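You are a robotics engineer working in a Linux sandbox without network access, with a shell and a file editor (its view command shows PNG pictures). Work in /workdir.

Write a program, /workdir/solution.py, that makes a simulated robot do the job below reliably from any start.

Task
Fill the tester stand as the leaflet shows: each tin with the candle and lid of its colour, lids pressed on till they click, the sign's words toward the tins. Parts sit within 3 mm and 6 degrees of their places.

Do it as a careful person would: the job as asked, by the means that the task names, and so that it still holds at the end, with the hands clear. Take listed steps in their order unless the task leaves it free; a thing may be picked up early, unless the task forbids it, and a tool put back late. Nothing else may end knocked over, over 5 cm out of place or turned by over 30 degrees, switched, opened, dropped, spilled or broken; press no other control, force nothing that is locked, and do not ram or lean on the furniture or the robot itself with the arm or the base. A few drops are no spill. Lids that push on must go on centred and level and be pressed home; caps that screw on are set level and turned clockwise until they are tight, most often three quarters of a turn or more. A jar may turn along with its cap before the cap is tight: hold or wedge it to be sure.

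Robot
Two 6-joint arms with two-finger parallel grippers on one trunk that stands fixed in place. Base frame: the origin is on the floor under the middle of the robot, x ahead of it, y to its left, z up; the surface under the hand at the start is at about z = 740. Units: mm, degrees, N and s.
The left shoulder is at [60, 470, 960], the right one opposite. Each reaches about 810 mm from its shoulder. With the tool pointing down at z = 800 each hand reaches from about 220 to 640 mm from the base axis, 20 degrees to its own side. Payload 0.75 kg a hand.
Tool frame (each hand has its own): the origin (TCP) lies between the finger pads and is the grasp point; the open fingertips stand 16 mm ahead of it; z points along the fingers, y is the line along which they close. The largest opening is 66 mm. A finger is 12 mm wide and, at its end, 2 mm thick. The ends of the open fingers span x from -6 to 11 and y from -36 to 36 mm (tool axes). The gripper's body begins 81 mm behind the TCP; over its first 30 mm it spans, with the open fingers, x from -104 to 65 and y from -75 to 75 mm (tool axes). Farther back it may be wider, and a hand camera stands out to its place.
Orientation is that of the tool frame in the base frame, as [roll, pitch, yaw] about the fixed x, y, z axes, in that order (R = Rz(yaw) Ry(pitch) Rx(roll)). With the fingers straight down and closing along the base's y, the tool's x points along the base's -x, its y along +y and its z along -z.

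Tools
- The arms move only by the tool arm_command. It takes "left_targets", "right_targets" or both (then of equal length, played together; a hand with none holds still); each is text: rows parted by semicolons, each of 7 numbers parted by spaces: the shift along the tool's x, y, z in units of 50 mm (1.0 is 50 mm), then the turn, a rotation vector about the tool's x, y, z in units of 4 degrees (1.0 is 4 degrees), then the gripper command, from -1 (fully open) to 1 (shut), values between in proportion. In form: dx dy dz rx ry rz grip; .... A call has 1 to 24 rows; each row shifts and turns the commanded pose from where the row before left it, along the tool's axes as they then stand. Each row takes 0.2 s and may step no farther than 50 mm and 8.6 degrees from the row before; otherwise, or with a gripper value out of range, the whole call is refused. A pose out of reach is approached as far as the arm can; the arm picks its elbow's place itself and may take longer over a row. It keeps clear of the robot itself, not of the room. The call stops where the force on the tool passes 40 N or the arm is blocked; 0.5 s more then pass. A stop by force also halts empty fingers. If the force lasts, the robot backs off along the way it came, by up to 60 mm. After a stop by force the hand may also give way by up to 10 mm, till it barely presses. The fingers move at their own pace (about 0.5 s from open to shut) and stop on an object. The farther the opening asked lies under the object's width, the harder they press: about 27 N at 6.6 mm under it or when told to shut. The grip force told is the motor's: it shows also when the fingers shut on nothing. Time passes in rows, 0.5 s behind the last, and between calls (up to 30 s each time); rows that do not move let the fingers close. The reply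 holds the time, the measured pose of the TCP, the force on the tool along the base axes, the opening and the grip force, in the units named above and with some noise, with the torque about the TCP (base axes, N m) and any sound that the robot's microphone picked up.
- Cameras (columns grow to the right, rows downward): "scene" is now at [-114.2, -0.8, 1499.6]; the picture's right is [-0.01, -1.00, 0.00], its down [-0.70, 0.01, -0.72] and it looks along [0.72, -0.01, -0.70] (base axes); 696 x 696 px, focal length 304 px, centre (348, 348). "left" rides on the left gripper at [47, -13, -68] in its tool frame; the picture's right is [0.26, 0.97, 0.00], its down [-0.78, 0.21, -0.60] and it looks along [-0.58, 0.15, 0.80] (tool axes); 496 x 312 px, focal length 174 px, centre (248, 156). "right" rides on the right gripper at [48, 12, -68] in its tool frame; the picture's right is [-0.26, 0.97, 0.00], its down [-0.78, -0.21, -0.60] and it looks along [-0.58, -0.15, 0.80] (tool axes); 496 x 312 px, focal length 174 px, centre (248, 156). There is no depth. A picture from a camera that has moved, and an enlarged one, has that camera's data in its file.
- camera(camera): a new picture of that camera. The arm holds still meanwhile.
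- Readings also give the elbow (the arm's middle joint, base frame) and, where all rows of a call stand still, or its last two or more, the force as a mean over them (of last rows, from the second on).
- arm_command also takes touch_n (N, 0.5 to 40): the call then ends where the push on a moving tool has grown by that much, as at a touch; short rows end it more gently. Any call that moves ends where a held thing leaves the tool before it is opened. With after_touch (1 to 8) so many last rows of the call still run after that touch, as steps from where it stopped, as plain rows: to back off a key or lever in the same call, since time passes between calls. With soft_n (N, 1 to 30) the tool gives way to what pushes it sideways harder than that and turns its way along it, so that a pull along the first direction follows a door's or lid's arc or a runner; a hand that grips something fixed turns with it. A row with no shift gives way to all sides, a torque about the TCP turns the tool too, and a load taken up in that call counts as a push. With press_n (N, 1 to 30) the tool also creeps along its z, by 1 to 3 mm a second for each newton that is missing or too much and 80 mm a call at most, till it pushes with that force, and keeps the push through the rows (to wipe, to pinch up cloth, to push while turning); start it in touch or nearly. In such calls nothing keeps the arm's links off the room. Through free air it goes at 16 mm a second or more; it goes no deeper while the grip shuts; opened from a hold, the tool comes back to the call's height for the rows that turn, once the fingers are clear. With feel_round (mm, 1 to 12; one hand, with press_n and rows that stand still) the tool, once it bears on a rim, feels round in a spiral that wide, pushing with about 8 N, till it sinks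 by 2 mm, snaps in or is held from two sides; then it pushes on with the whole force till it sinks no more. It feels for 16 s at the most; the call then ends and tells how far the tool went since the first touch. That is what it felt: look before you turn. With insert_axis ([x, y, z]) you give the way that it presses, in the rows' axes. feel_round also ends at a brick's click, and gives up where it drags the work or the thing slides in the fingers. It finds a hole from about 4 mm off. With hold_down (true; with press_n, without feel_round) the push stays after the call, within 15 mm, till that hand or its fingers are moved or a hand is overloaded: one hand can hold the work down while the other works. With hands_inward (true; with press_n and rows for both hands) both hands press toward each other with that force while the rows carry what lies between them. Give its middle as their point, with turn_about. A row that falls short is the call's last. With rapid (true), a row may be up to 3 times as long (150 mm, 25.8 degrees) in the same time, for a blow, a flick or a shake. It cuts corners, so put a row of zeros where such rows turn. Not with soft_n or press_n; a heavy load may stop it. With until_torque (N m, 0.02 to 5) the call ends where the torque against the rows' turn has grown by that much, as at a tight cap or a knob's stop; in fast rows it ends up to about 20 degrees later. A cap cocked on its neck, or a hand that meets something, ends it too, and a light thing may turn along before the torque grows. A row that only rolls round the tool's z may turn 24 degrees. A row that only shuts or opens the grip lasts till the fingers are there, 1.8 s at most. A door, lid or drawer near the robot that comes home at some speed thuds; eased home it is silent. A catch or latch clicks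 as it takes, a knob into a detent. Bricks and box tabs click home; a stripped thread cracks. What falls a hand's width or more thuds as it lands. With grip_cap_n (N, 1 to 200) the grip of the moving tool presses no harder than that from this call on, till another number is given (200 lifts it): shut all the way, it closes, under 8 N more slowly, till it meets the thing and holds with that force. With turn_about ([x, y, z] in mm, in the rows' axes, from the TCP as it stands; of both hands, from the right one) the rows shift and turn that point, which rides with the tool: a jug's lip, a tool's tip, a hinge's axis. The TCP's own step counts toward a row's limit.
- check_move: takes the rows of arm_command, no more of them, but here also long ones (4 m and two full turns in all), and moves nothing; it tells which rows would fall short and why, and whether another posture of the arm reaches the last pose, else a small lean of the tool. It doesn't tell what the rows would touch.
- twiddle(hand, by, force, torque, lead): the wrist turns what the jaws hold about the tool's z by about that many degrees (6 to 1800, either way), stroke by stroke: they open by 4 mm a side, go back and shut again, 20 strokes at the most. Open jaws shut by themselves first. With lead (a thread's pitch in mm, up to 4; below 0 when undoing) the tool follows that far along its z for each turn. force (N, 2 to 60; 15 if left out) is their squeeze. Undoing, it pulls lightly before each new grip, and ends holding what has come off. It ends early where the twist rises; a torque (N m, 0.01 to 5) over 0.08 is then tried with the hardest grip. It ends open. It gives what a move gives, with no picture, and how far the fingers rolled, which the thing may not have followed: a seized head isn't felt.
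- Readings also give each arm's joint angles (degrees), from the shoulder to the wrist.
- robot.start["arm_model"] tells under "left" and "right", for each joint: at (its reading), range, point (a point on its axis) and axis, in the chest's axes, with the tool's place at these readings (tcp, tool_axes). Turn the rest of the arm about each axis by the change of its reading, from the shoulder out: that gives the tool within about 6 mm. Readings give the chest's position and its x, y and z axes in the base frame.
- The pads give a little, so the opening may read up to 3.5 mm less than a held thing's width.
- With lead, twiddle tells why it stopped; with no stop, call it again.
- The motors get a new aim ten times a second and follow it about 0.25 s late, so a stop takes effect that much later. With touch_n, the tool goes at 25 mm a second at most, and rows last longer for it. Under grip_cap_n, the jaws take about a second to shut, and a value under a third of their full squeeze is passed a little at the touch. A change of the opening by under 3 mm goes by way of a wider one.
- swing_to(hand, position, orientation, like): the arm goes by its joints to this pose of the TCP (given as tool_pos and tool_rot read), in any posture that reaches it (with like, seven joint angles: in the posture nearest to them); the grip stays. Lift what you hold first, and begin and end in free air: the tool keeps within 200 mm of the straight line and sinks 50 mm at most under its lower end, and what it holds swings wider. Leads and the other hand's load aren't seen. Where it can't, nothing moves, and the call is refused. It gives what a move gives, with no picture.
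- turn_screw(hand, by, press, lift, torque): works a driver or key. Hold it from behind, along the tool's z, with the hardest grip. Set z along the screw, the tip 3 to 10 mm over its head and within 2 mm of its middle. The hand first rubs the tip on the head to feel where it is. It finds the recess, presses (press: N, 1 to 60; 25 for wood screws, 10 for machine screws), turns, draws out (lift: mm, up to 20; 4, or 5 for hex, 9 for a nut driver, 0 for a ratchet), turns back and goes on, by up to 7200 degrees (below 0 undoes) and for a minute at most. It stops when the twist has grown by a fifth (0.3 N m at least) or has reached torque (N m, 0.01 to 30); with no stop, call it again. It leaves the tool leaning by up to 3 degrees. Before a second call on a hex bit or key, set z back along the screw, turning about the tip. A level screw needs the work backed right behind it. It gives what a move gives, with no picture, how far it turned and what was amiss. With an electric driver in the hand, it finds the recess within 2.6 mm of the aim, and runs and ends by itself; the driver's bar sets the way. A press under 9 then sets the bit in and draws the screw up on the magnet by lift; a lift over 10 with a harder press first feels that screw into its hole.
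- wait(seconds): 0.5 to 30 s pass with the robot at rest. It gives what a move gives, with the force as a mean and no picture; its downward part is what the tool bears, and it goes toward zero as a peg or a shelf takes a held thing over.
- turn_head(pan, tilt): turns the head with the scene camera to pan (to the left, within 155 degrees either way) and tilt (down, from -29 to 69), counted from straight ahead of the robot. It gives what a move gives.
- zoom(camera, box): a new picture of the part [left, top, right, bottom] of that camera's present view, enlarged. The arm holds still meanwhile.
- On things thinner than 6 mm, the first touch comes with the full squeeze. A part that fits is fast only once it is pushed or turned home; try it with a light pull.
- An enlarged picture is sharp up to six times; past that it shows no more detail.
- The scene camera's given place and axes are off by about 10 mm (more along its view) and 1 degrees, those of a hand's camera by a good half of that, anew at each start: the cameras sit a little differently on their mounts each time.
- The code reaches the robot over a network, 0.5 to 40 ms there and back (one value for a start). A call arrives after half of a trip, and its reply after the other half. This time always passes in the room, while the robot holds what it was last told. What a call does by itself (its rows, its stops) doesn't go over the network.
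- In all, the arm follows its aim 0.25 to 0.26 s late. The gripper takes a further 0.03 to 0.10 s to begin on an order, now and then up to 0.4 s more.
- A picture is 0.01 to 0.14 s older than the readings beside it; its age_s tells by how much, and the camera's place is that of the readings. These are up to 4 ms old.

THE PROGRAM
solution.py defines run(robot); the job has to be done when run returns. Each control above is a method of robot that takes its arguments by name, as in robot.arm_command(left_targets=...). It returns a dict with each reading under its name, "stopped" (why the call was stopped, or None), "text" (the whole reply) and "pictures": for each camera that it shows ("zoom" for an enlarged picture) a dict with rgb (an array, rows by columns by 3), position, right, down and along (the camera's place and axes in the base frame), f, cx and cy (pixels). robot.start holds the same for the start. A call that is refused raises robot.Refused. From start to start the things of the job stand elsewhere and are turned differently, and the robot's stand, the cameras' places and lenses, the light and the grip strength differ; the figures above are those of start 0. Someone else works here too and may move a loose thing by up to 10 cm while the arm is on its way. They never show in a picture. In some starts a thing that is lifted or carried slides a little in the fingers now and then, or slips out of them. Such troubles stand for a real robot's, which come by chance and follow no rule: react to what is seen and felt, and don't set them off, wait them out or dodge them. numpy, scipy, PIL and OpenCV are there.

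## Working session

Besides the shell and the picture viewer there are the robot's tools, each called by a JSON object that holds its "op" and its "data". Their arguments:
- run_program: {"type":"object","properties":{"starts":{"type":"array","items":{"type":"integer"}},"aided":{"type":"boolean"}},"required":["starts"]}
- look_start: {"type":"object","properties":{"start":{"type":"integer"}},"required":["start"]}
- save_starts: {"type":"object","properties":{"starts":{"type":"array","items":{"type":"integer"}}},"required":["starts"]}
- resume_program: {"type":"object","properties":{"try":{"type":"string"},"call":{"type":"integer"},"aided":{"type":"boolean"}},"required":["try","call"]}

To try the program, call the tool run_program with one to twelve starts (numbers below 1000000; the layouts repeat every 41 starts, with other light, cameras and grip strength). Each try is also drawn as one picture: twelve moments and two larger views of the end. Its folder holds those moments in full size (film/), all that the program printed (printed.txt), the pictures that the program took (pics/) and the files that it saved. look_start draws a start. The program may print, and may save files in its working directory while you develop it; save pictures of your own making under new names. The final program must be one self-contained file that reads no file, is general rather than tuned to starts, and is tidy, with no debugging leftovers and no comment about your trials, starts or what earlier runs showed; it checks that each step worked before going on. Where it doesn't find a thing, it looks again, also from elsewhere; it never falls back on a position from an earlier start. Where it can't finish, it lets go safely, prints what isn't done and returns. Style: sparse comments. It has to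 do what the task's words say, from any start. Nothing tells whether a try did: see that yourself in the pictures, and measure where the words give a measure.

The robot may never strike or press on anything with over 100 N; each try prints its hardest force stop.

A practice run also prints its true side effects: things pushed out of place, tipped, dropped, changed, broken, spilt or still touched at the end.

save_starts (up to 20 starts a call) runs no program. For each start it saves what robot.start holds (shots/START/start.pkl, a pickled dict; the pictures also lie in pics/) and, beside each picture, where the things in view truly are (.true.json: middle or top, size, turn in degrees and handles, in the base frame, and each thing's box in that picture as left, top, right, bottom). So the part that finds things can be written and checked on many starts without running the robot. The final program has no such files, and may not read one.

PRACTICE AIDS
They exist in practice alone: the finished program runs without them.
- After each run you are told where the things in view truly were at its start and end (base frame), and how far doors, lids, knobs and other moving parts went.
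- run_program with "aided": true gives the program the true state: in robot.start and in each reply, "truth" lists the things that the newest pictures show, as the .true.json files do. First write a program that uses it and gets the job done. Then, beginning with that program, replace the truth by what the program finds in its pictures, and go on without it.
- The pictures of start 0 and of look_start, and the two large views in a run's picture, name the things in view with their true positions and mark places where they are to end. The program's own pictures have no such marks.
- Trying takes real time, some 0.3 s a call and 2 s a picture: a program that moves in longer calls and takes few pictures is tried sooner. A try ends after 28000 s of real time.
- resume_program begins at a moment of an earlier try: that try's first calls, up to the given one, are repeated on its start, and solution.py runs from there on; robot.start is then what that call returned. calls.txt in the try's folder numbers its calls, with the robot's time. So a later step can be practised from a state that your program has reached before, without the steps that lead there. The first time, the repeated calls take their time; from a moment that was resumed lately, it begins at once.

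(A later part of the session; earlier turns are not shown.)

View /workdir/dev/m.png

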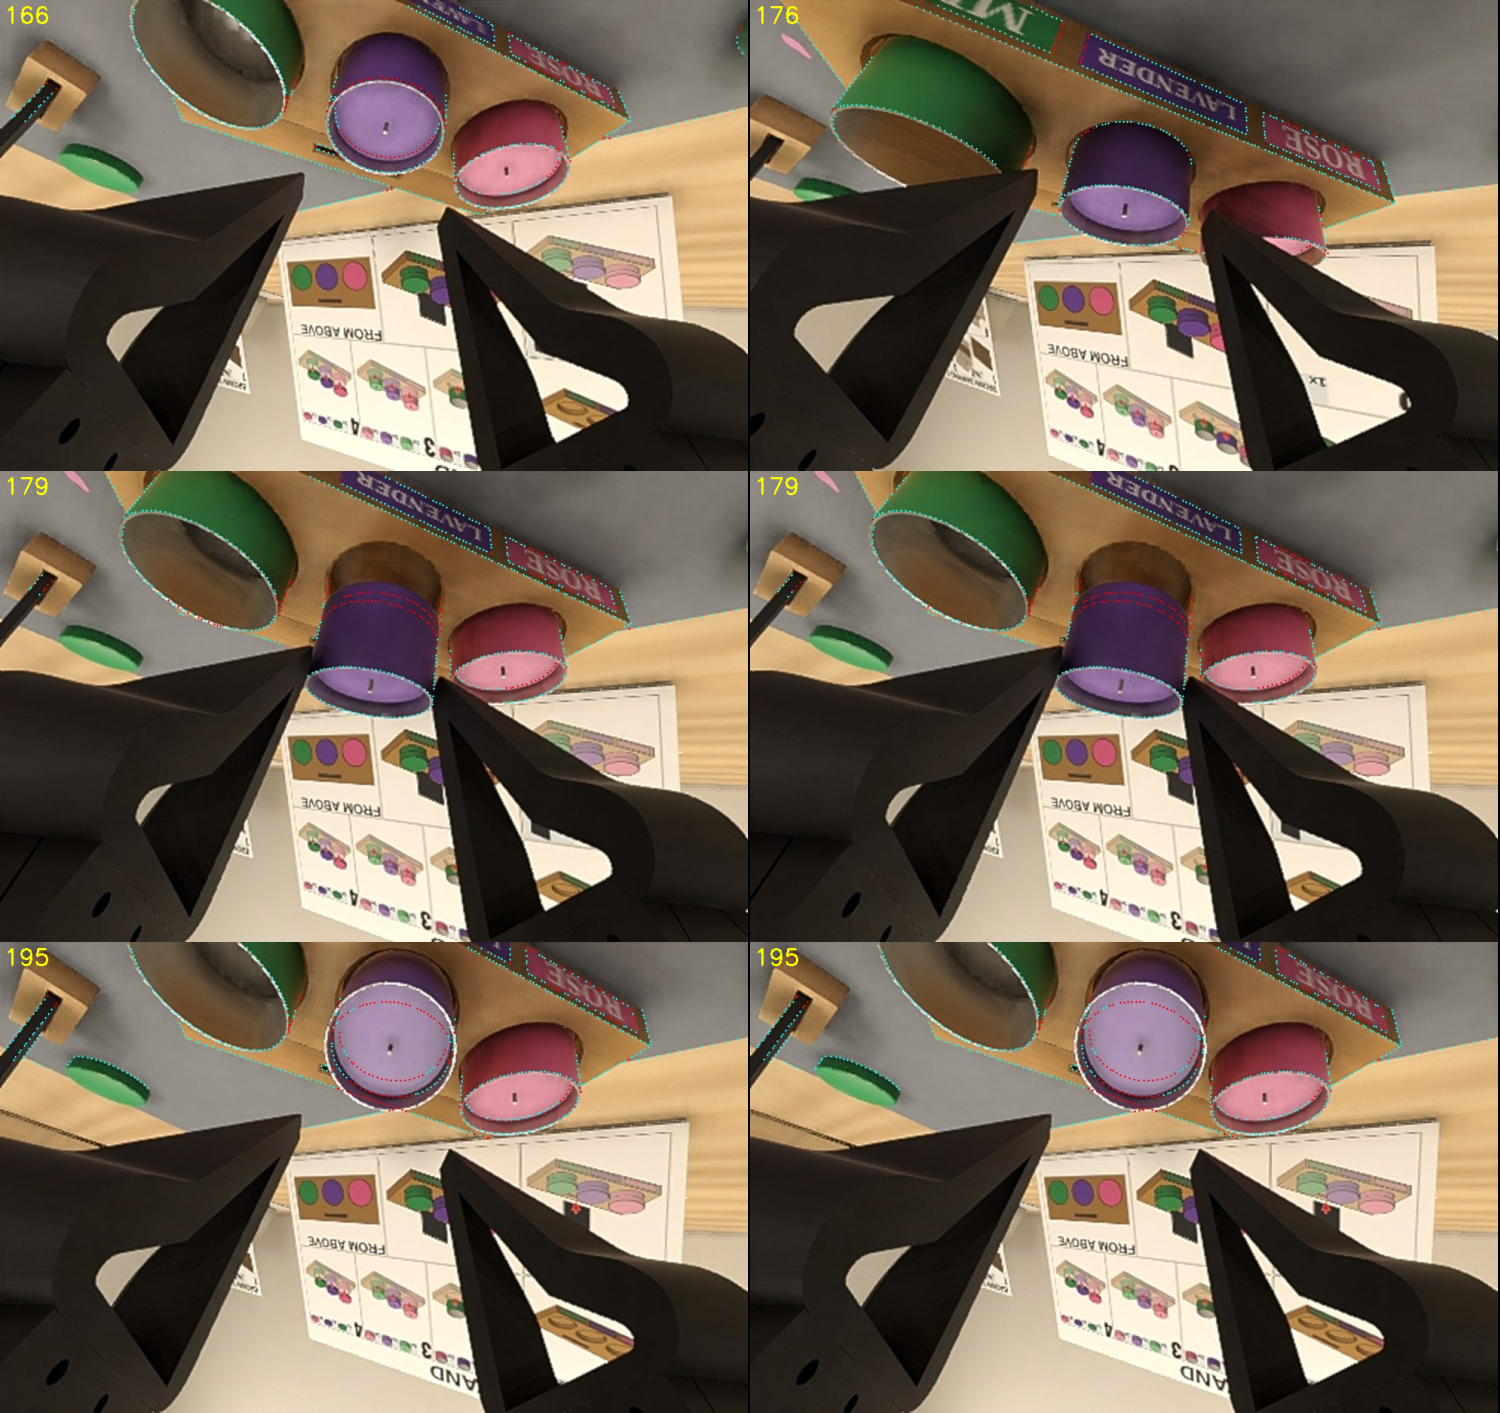

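```bash
cd /workdir; wc -l src/*; cat src/g_hand.py
```

```text
  120 src/a_base.py
  275 src/b_things.py
  201 src/c_vision.py
  277 src/d_scene.py
  171 src/e_kit.py
  200 src/f_arm.py
  253 src/g_hand.py
  103 src/h_plan.py
  312 src/i_job.py
   59 src/y_debug.py
 1971 total
HAND_BODY = np.vstack([lattice(lo, hi, 30) for lo, hi in (([-24, -72, -111], [35, 72, -45]),
                                                          ([35, -40, -111], [65, 40, -68]),
                                                          ([-104, -25, -124], [-58, 25, -85]))])
TRUNK_EDGE = (183.0, 850.0)  # the robot keeps its hands out of the room behind this x and under this z


def hand_points(gap):
    """Points on the hand, and the room that each should keep."""
    fingers = np.vstack([finger_section(back, gap, side) for back in (0, 6, 12, 20, 30, 45) for side in (-1, 1)])
    return np.r_[fingers, HAND_BODY], np.r_[np.zeros(len(fingers)), np.full(len(HAND_BODY), 5.0)]


def width_across(part, grasp):
    """The part's width between the fingers."""
    return 2 * np.abs(grasp[:2, 1]) @ SIGN_HALF if part.kind == 'sign' else 2 * part.radius


def clearance(X, margin, obstacles):
    return (np.min([X[..., 2] - TABLE_Z] + [t.distance(X) for t in obstacles], 0) - margin).min()


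class Hand(Arm):
    """An arm with its gripper and camera."""

    def __init__(self, robot, side):
        super().__init__(robot, side)
        self.kit = self.held = self.held_width = self.in_hand = None
        self.calibrated = False
        view = View(robot.start['pictures'][side])
        self.mount = inv(self.tool) @ view.T
        self.home = pose([300, np.sign(self.shoulder[1]) * 600, 1000], leaning(0, 0))

    def picture(self):
        return View(self.robot.camera(camera=self.side)['pictures'][self.side])

    def screens(self):
        """Blocks that cover the hand and the forearm."""
        tool = self.tool
        wrist, elbow = apply(tool, -WRIST * EZ), np.array(self.reply[f'{self.side}_elbow'])
        return [Block(tool, box_solid([-108, -80, -230], [70, 80, -40])),
                Block(tool, box_solid([-30, -62, -45], [35, 62, 18 + (self.held.height if self.held else 0)])),
                Block(pose(elbow, align(EZ, wrist - elbow)), box_solid([-50, -50, -60], [50, 50, 340]))]

    def calibrate(self):
        """Finds how the camera sits, and the arm's errors from looks at the board."""
        heading = self.heading(self.kit.board.p)
        out, looks = turn(heading * EZ) @ EX, {}
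        for reach, z, twist, lean in ((330, 940, 0, -5), (400, 900, 35, 5), (430, 900, -35, 15)):
            self.line(pose([*(self.shoulder + reach * out)[:2], z], leaning(heading + twist, lean)), 40)
            looks[self.picture()] = self.reply
        self.find_mount(np.max([view.rgb for view in looks], 0))
        for view, reply in looks.items():
            self.read(reply)
            self.locate(view)
        self.calibrated = True

    def find_mount(self, rgb):
        """Fits the fingers' outline; blacking them out first hides their inner edges."""
        level, _ = cv2.threshold(rgb.max(2), 0, 1, cv2.THRESH_OTSU)
        nominal = self.mount  #DBG
        for black, method, reaches in ((0.8, search, (5, 3, 2)), (0.35, refine, (2, 2))):
            view = View({**self.robot.start['pictures'][self.side], 'rgb': np.maximum(rgb - black * level, 0)})
            view.T = self.mount
            method(view, [Fingers(self.gap)], [], {view: spread([4, 4, 7], 0.5, view.T)}, reaches)
            self.mount = view.T
            note('mount', offset(view.T, nominal), round(refine(view, [Fingers(self.gap)], [], {view: spread(0.001, 0.001)}, (2,)).overall(), 2))  #DBG

    def blockers(self, tool):
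        load = [Block(tool @ self.in_hand, self.held.solid)] if self.held else []
        return self.kit.obstacles() + finger_blocks(tool, self.gap) + load

    def match(self, view, target, doubt):
        """Fits the known things to the picture. Returns the fit and the poses of the view and the things."""
        things, H = self.kit.landmarks(), self.sensitivity()
        before = {t: t.T for t in things[1:] if not t.carrier}
        view.T, cov = self.tool @ self.mount, H @ doubt @ H.T + spread(0.7, 0.2)
        if np.trace(cov[3:, 3:]) > 1:
            search(view, things, self.blockers(self.tool), {view: cov})
        free = {view: cov, **{t: self.kit.play(t, 3.0 if t is target else 1.0) for t in before}}
        fit = refine(view, things, self.blockers(view.T @ inv(self.mount)), free, (6, 4, 2, 2))
        note('  look' if doubt is self.doubt else '  relook', self.side[0], offset(view.T @ inv(self.mount), self.tool).round(1), fit.total(), round(fit.overall(), 2), *([target.name, offset(target.T, before[target]).round(1), fit.count.get(target), round(fit.share.get(target, 0), 2)] if target else []))  #DBG
        trace_picture(view, [fit, getattr(view, 'held_fit', None)], self.side[0] + 'x' * (doubt is not self.doubt))  #DBG
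        poses = {body: body.T for body in free}
        for thing, T in before.items():
            thing.T = T
        return fit, poses

    def locate(self, view, target=None):
        """Finds the tool's true pose from the picture, and the target's.
        After a poor fit it tries again, with less trust in what it has learnt about the arm."""
        fit, poses = self.match(view, target, self.doubt)
        if fit.overall() < 0.8:
            doubt = self.doubt + 0.3 * FIRST_DOUBT
            wider_fit, wider_poses = self.match(view, target, doubt)
            if wider_fit.total() > 80 and wider_fit.overall() > max(0.7, fit.overall() + 0.15):
                note('RELOOK')  #DBG
                self.doubt, fit, poses = doubt, wider_fit, wider_poses
        if fit.total() > 40 and fit.overall() > 0.35:
            self.learn(poses[view] @ inv(self.mount), 4 * fit.cov[view] + spread(0.2, 0.06))
        else:
            fit = Fit()
        if fit.found(target):
            target.T = poses[target]
        view.T = self.tool @ self.mount
        return fit

    def see_held(self, view):
        """Finds how the held part sits in the fingers; a poor fit is no reason to think that it has slid."""
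        part, world, fingers = self.held, self.held.T, finger_blocks(pose(), self.gap)
        view.T, part.T = self.mount, self.in_hand
        results = [(refine(view, [part], fingers, {part: spread(0.001, 0.001)}, (2,)).merit(part), self.in_hand)]
        for scale, method in ((0.2, refine), (1, refine), (3, search)):
            if method is refine or best_first(results)[0][0] < 0.7:
                part.T, free = self.in_hand, {part: spread([3 * scale, 0.5, 3 * scale], [scale, 5 * scale, 0.7])}
                merit = method(view, [part], fingers, free, (8, 5, 3, 2)).merit(part)
                results.append((merit - 0.05 * scale + np.interp(merit, (0.65, 0.85), (-0.1, 0.06)), part.T))
        merit, T = best_first(results)[0]
        note('  held', offset(T, self.in_hand).round(1), [round(r[0], 2) for r in results])  #DBG
        part.T = T; view.held_fit = refine(view, [part], fingers, {part: spread(0.001, 0.001)}, (2,))  #DBG
        keep('held', view.rgb, view.T, view.f, view.centre, part.kind, part.colour, self.in_hand, T, self.tool, self.gap, self.kit.stand.T)  #DBG
        part.T = world
        if merit < 0.25:
            raise Setback(f'the {part.name} is not in sight between the fingers')
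        self.in_hand = T

    def look(self, target=None):
        view = self.picture()
        if self.held:
            self.check_grip()
            self.see_held(view)
        fit = self.locate(view, target)
        if self.held is self.kit.sign:
            seen = self.kit.watch_sign(self.tool @ self.in_hand, target, finger_blocks(self.tool, self.gap))
            self.in_hand = inv(self.tool) @ seen
        return view, fit

    def inspect(self, view, part, guesses):
        """Sets the part to the best fit from some poses with their covariances; the first ones are preferred."""
        before, blockers, results = part.T, self.blockers(self.tool), []
        for part.T, cov in guesses:
            merit = refine(view, [part], blockers, {part: cov}, (8, 5, 3, 2)).merit(part)
            results.append((min(merit, 0.85) - 0.08 * bool(results), part.T))
        if best_first(results)[0][0] < 0.6:
            part.T = before
            fit = search(view, [part], blockers, {part: spread(10, 10)}, (8, 5, 3, 2))
            results.append((fit.merit(part) - 0.25, part.T))
        merit, part.T = best_first(results)[0]
        if part.kind == 'sign':
            merit += 0.3 * likeness(view, part, paint_mask(view, part), finger_blocks(self.tool, self.gap)) - 0.05
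        T = part.T  #DBG
        note('  inspect', part.name, offset(T, before).round(1), [round(r[0], 2) for r in results], 'z', T[2, 3].round(1), 'tilt', angle(T[:3, 2], EZ).round(1))  #DBG
        keep('inspect', view.rgb, view.T, view.f, view.centre, part.kind, part.colour, part.state, T, self.tool, self.gap, self.kit.stand.T)  #DBG
        if merit <= 0.45:
            part.T = before
        return merit > 0.45

    def grips(self):
        return self.gap > max(0.6 * self.held_width - 3, 1.0)

    def check_grip(self):
        if not self.grips():
            raise Setback(f'the {self.held.name} is not in the fingers')

    def meets_trunk(self, T):
        as_read = shifted(forward(self.joints_for(T))[0], self.shoulder)
        return (apply(as_read, hand_points(FULL_GAP)[0])[:, ::2] < TRUNK_EDGE).all(1).any()

    def outline(self):
        X, margin = hand_points(self.gap)
        if not self.held:
            return X, margin
        load = apply(self.in_hand, self.held.points)
        return np.r_[X, load], np.r_[margin, np.zeros(len(load))]

    def glide(self, A, B):
        """A straight way for the tool along which the joints turn evenly."""
        a, b = self.joints_for(A), self.joints_for(B)
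        n = int(max(norm(A[:3, 3] - B[:3, 3]) / 30, np.abs(b - a).max() / 5)) + 2
        shares = 0.5 - 0.5 * np.cos(np.linspace(0, np.pi, n + 1))
        return [pose(A[:3, 3] + s * (B - A)[:3, 3], self.pose_at(a + s * (b - a))) for s in shares]

    def travel(self, T):
        """Goes up, across and down to T, as low as the things on the way allow."""
        start, (X, margin) = self.tool, self.outline()
        routes = []
        for z in np.arange(min(start[2, 3], T[2, 3]), 1040, 12):
            A, B = (shifted(P, max(z - P[2, 3], least) * EZ) for P, least in ((start, 0), (T, 15)))
            across = self.glide(A, B)
            swept = np.array([apply(P, X) for P in across])
            room = min(clearance(swept, margin, self.kit.obstacles()), swept[..., 2].min() - BOARD_Z - 33)
            routes.append((min(room, 18) - 0.02 * z, between(start, A, 15, 6)[:-1] + across + between(B, T, 12, 6)))
            if room > 18:
                break
        self.follow(best_first(routes)[0][1])

    def facing(self, p, distance):
        """An easy pose in free air with the fingers pointing at p from that far, and its strain."""
        (X, margin), obstacles, poses = hand_points(FULL_GAP), self.kit.obstacles(), []
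        for lean in range(0, 60, 5):
            T = pose(p, leaning(self.heading(p), lean)) @ pose(-PINCH - distance * EZ)
            free = clearance(apply(T, X), margin, obstacles) > 12 and not self.meets_trunk(T)
            poses.append((self.strain(T) + ((lean - 10) / 22) ** 2 if free else np.inf, T))
        return min(poses, key=score_of)

    def leave_plane(self, T):
        """Steps aside if the camera would see the xz plane of T edge on."""
        y = apply(inv(T) @ self.tool, self.mount[:3, 3])[1]
        poses = [shifted(self.tool, (side - y) * T[:3, 1] + 10 * EZ) for side in (-60, 60)]
        goal = min(poses, key=self.strain)
        if abs(y) < 45 and self.strain(goal) < np.inf:
            self.opening = FULL_GAP
            self.line(goal, 12)

    def miss(self, aim, point):
        """How far a point of the tool lies beside aim's z axis, and how high on it."""
        x, y, height = apply(inv(aim) @ self.tool, point)
        self.rt = (apply(self.tool, point) - apply(aim, height * EZ)) @ turn(self.joints[0] * EZ)  #DBG
        return np.hypot(x, y), height

    def line_up(self, aim, point, height, tolerance, step=4.0):
        """Comes down aim's z axis to that height, and tells whether the point is on the axis."""
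        idle = self.force
        for _ in range(9):
            aside, now = self.miss(aim, point)
            note('     line_up r %.1f t %.1f h %.1f' % (*self.rt[:2], now - height))  #DBG
            if now < height + 1.2 and aside < tolerance:
                return True
            if (self.force - idle) @ aim[:3, 2] > 11:
                note('BLOCKED', self.force, idle)  #DBG
                break
            self.creep(point, apply(aim, max(min(height, now), now - step) * EZ))
        return False

    def lower(self, aim, point, floor, push):
        """Goes down aim's z axis to the floor, a click or about that many newtons. Returns the height.
        The soft arm spreads outward when it bears on something, so it is then drawn in as well."""
        asked = height = self.miss(aim, point)[1]
        idle, load, inward = self.force, 0, unit((self.shoulder - aim[:3, 3]) * [1, 1, 0])
        while height > floor + 0.7 and 'snap' not in self.sounds:
            bears = height > asked + 1.5 and load > 2
            asked = min(asked, height) - np.clip(height - floor, 1.5, 3.5)
            self.creep(point, apply(aim, asked * EZ) + 0.35 * bears * (height - asked) * inward, free=False)
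            aside, height = self.miss(aim, point)
            if aside > 2 and floor + 8 < height < asked + 1.5:
                note('RECENTRE', self.rt, height)  #DBG
                self.creep(point, apply(aim, (height + 1) * EZ), free=False)
            height, load = self.miss(aim, point)[1], (self.force - idle) @ aim[:3, 2]
            note('     lower r %.1f t %.1f h %.1f asked %.1f F %.1f' % (*self.rt[:2], height, asked, (self.force - idle) @ aim[:3, 2]))  #DBG
            if height - asked + load > 2 * push:
                break
        if height > asked + 2:
            self.creep(point, apply(self.tool, point), free=False)
        return height
```

```bash
cd /workdir; cat src/i_job.py
```

```text
def upward(T, point=(0, 0, 0)):
    """A pose at a point of T whose z axis is the way in and out."""
    return pose(apply(T, point), align(EZ, way_up(T)))


class Job:
    def __init__(self, kit, hands):
        self.kit, self.hands, self.busy = kit, hands, None
        self.troubles = Setback, kit.robot.Refused
        for hand in hands:
            hand.kit = kit

    def use(self, hand):
        """Only one hand is over the board at a time."""
        if self.busy not in (hand, None):
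            self.busy.opening = FULL_GAP
            self.busy.travel(self.busy.home)
        self.busy = hand
        if hand and not hand.calibrated:
            hand.calibrate()

    def visit(self, p, distance):
        """Points the hand that reaches it best at a point, and returns it; or None if neither can."""
        hand = min(self.hands, key=lambda h: h.facing(p, distance)[0] + (h is not self.busy))
        if hand.facing(p, distance)[0] == np.inf:
            return None
        self.use(hand)
        hand.opening = FULL_GAP
        hand.travel(hand.facing(p, distance)[1])
        return hand

    def survey(self):
        self.kit.survey([block for hand in self.hands for block in hand.screens()])

    def check_place(self, part):
        if hand := self.visit(apply(self.kit.place_of(part)[0], part.height * EZ), 45):
            self.finish(hand, part)

    def scout(self, part):
        """Looks for a part with the hands out of the way, then with their cameras:
        at its place, where its colour shows, and all over the board."""
        kit = self.kit
        note('SCOUT', part.name)  #DBG
        if self.busy:
            self.use(None)
            self.survey()
        if part.state == LOST:
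            self.check_place(part)
        lookouts = [(p, 70) for p in kit.traces_of(part, kit.scene, kit.screens)]
        lookouts += [(apply(kit.board.T, [x, y, 0]), 140) for x in (-300, -100, 100, 300) for y in (-110, 110)]
        for p, distance in lookouts:
            if part.state == LOST and (hand := self.visit(p, distance)):
                kit.find_tumbled(part, hand.look()[0], finger_blocks(hand.tool, hand.gap))

    def sight(self, hand, part):
        """Finds a loose part from close by. Returns how far it is from where it was thought to be."""
        kit, before = self.kit, part.T
        view, _ = hand.look(part)
        if not hand.inspect(view, part, [(part.T, kit.play(part, 3)), *resting_poses(part, kit.board)]):
            kit.doubt(part)
            raise Setback(f'the {part.name} is no longer where it was')
        if part.tumbled and part.kind in MARKED_FACES:
            match_face(view, part, finger_blocks(hand.tool, hand.gap) + kit.obstacles([kit.board, part]))
        if part is kit.sign and kit.holder and norm(part.p - kit.holder.p) < 12 and angle(part.axis, EZ) < 3:
            kit.holder.T = part.T
        return norm(offset(part.T, before))

    def pick(self, hand, part, grasp):
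        """Returns False where the part lies otherwise than the grasp was planned for."""
        note('PICK', part.name, hand.side, round(angle(grasp[:3, 2], -EZ)))  #DBG
        pinch, width = apply(grasp, PINCH), width_across(part, grasp)
        depth = apply(inv(upward(part.T, pinch)) @ part.T, part.points)[:, 2].max()
        hand.opening = min(width + 22, FULL_GAP)
        hand.travel(shifted(part.T @ grasp, (depth + 35) * way_up(part.T)))
        if self.sight(hand, part) > 10:
            return False
        hand.line(shifted(part.T @ grasp, (depth + 12) * way_up(part.T)), 6)
        if self.sight(hand, part) > 5:
            return False
        aim = upward(part.T, pinch)
        if not (hand.line_up(aim, PINCH, depth + 5, 2, 7) and hand.line_up(aim, PINCH, 0.3, 1.5, 7)):
            if norm(hand.miss(aim, PINCH)) > 4:
                raise Setback(f'the fingers do not get round the {part.name}')
        if part.kind == 'sign' and not upright(part.T):
            hand.lower(aim, PINCH, -1.5, 2)
        from_above = part.T
        if self.sight(hand, part) > 5:
            raise Setback(f'the {part.name} has moved under the fingers')
        if part.kind == 'sign':
            part.T = from_above  # between the fingers it shows too little of itself
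        hand.held, hand.held_width, hand.in_hand = part, width, inv(hand.tool) @ part.T
        hand.in_hand[1, 3] -= apply(hand.in_hand, pinch)[1]
        self.kit.mark(part, HELD)
        hand.grip(0)
        note('  gripped', hand.gap, apply(hand.in_hand, pinch) - PINCH)  #DBG
        if not (hand.grips() and width - 5 < hand.gap < width + 2):
            self.let_go(hand, LOST, part.T)
            raise Setback(f'the fingers did not close on the {part.name}')
        hand.line(shifted(hand.tool, 28 * aim[:3, 2]), 6)
        hand.look()
        return True

    def let_go(self, hand, state, T):
        hand.grip(max(hand.gap, hand.held_width - 1) + 8)
        self.kit.mark(hand.held, state, T)
        hand.held = None

    def put(self, hand, part, grasp, spot):
        """Sets the held part into its place, or down at a spot."""
        kit, final = self.kit, spot is None
        note('PUT', part.name, final)  #DBG
        entry = kit.place_of(part)[1] if final else HOLDER_DEPTH * (part.kind == 'sign' and upright(spot))

        def place():
            return kit.place_of(part)[0] if final else spot

        def tool_at(height):
            T = place()
            R = T[:3, :3] @ grasp[:3, :3] @ hand.in_hand[:3, :3]
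            R = T if part.kind == 'sign' else align(R[:, 2], T[:3, 2]) @ R
            return pose(T[:3, 3] + height * way_up(T), R) @ inv(hand.in_hand)

        def look():
            fit = hand.look(kit.stand if final else None)[1]
            if final and not fit.found(kit.stand):
                raise Setback('the stand is no longer where it was')

        hand.travel(tool_at(entry + 28))
        look()
        for attempt in range(4):
            hand.line(tool_at(entry + 12), 5)
            look()
            aim, foot = upward(place()), hand.in_hand[:3, 3]
            askew = norm(offset(hand.tool, tool_at(0))[3:])
            note('  askew', offset(hand.tool, tool_at(0))[3:])  #DBG
            if not entry or askew < 2 + attempt and hand.line_up(aim, foot, entry + 3, 0.8 + 0.2 * attempt):
                if self.insert(hand, part, aim, entry):
                    break
            hand.line(shifted(hand.tool, (entry + 28 - hand.miss(aim, foot)[1]) * aim[:3, 2]), 5)
        else:
            raise Setback(f'the {part.name} does not go in')
        self.let_go(hand, SEATED if final else LOOSE, place())
        part.clicked = part.kind == 'lid' and 'snap' in hand.sounds
        hand.line(shifted(hand.tool, (GRIP_DEPTH[part.kind] + 25) * aim[:3, 2]), 6)
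        if final:
            self.finish(hand, part)

    def insert(self, hand, part, aim, entry):
        """Lowers the part till it bears, a candle till the fingers are at the tin's rim.
        Tells whether it has gone in."""
        foot, hand.sounds = hand.in_hand[:3, 3], ''
        if entry and part.kind == 'candle':
            fingers = apply(inv(hand.in_hand), hand_points(hand.gap)[0])
            free = fingers[norm(fingers[:, :2]) < 40, 2].min(initial=part.height)
            return hand.lower(aim, foot, entry + 1 - free, 3.5) < entry - np.clip(free - 4, 2, 5)
        height = hand.lower(aim, foot, -4, 3.5)
        if not entry:
            return True
        push = 12 if part.kind == 'lid' else 7
        if 2 < height < entry - 2.5:
            height = hand.lower(aim, foot, -4, push)
        if height > 4.5 and 'snap' not in hand.sounds:
            hand.feel_in(-aim[:3, 2])
            height = hand.miss(aim, foot)[1]
            note('  felt', hand.rt, height)  #DBG
        if height < 4.5 and part.kind == 'lid':
            hand.lower(aim, foot, -4, push)
        note('  lowered', round(height, 1), hand.sounds)  #DBG
        return height < 4.5 or 'snap' in hand.sounds

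    def finish(self, hand, part):
        """Looks whether the part sits in its place, and presses it home if need be."""
        kit = self.kit
        for presses in range(3):
            kit.mark(part, SEATED, kit.place_of(part)[0])
            if part is kit.sign:
                hand.leave_plane(part.T)
            view, _ = hand.look(kit.stand)
            place = part.T
            guesses = [(place, spread([1.5, 1.5, 0.2], 0.1)), (place, spread(3, [4, 4, 1]))]
            found = hand.inspect(view, part, guesses[:2 - part.clicked])
            height = kit.above_seat(part)
            note('  CHECK', part.name, found, kit.misfit)  #DBG
            if not found or height == np.inf:
                break
            home = height < (6 if part.kind == 'candle' else 2)
            if home and (part.clicked or presses == 2 or part.kind != 'lid'):
                aside = apply(inv(place), part.p) * [1, 1, 0]
                part.T = place @ pose(unit(aside) * min(norm(aside), 0.6))
                return
            if presses < 2:
                self.press(hand, part)
        kit.mark(part, LOOSE if found else LOST)

    def press(self, hand, part):
        """Pushes on the middle of a part with the shut fingers."""
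        note('PRESS', part.name)  #DBG
        aim = upward(part.T, part.height * EZ)
        corners = finger_section(0, 0, 1)[::2]
        tip = corners[(apply(hand.tool, corners) @ aim[:3, 2]).argmin()]
        hand.opening, hand.sounds = 1, ''
        hand.line(shifted(hand.tool, apply(aim, 16 * EZ) - apply(hand.tool, tip)), 5)
        hand.line_up(aim, tip, 6, 1.5)
        hand.lower(aim, tip, -5 - self.kit.above_seat(part), 16 if part.kind == 'lid' else 5)
        hand.line(shifted(hand.tool, 30 * aim[:3, 2]), 6)
        hand.grip(FULL_GAP)
        part.clicked |= part.kind == 'lid' and 'snap' in hand.sounds

    def back_off(self):
        """Clears the scene camera's view after a setback."""
        hand = self.busy
        if hand.held and not hand.grips():
            self.kit.mark(hand.held, LOST)
            hand.held = None
        if hand.tool[2, 3] < 900:
            hand.line(shifted(hand.tool, 35 * EZ), 6)
        if hand.held:
            hand.travel(hand.facing(apply(self.kit.board.T, [-np.sign(hand.shoulder[1]) * 250, -30, 0]), 130)[1])
            hand.look()
        else:
            self.use(None)

    def attempt(self, step, *args):
        """Runs a step and tells whether it went well; if not, backs off."""
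        try:
            step(*args)
            return True
        except self.troubles as trouble:
            print(f'Setback: {trouble}')
            note('SETBACK', trouble)  #DBG
        for _ in range(3 if self.busy else 0):
            with contextlib.suppress(*self.troubles):
                self.back_off()
                break
        return False

    def advance(self, part):
        kit = self.kit
        self.survey()
        if part.state == LOST:
            self.scout(part)
        if part.state == LOOSE and kit.above_seat(part) < np.inf:
            self.check_place(part)
        if part.state == LOST:
            raise Setback(f'the {part.name} is not in sight')
        if part.state != SEATED and kit.ready_for(part):
            leg = Planner(kit, self.hands, part).first_leg()
            if not leg:
                if part.state == LOOSE:
                    kit.doubt(part)
                raise Setback(f'no hand can take the {part.name} to its place')
            hand, take, put, spot = leg
            reliable = hand.calibrated
            self.use(hand)
            if part.state == HELD or reliable and self.pick(hand, part, take):
                self.put(hand, part, put, spot)

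    def set_down(self, part):
        self.put(self.busy, part, *Planner(self.kit, self.hands, part).way_down())

    def work_on(self, part):
        """Goes on till the part is in its place or too much has gone wrong, and leaves the hand empty."""
        patience = 16
        while patience > 0 and part.state != SEATED and self.kit.ready_for(part):
            patience -= 1 if self.attempt(self.advance, part) else 3
        for _ in range(3):
            if part.state == HELD:
                self.attempt(self.set_down, part)
        if part.state == HELD:
            self.attempt(self.let_go, self.busy, LOST, part.T)

    def fill(self):
        """Takes the leaflet's steps in order, each from the farthest pocket to the nearest."""
        kit = self.kit
        reach = {colour: min(norm(apply(kit.stand.T, [*p, 0]) - hand.shoulder) for hand in self.hands)
                 for colour, p in POCKETS.items()}
        rounds = [kit.rounds[kind, colour] for kind in SIZES for colour in sorted(reach, key=reach.get, reverse=True)]
        rounds = [p for p in rounds if p.kind in globals().get('ONLY', [p.kind])]  #DBG
        for _ in range(3):
            for part in rounds + [kit.sign]:
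                self.work_on(part)
            self.attempt(self.use, None)
            self.attempt(self.survey)
            if kit.having(SEATED) == kit.parts:
                return
            if _CALLS[0] > 700: return  #DBG


def find_kit(robot):
    pan, tilt = robot.start['head pan, tilt']
    for k, (aside, down) in enumerate(((0, 0), (0, 10), (20, 5), (-20, 5), (0, -10))):
        with contextlib.suppress(Setback, robot.Refused):
            if k:
                robot.turn_head(pan=pan + aside, tilt=tilt + down)
            return Kit(robot)
    raise Setback('the kit board and the stand are not in sight')


def run(robot):
    robot = Counted(robot)  #DBG
    hands = [Hand(robot, side) for side in ('left', 'right')]
    try:
        for hand in hands:
            hand.swing(hand.home)
        kit = find_kit(robot)
    except (Setback, robot.Refused) as trouble:
        print(f'Nothing is done: {trouble}')
        return
    Job(kit, hands).fill()
    if missing := kit.having(LOST, LOOSE, HELD):
        print('Not in place:', ', '.join(part.name for part in missing))
    trace_picture(kit.zoom(kit.stand.p, 150), [], 'end')  #DBG
```

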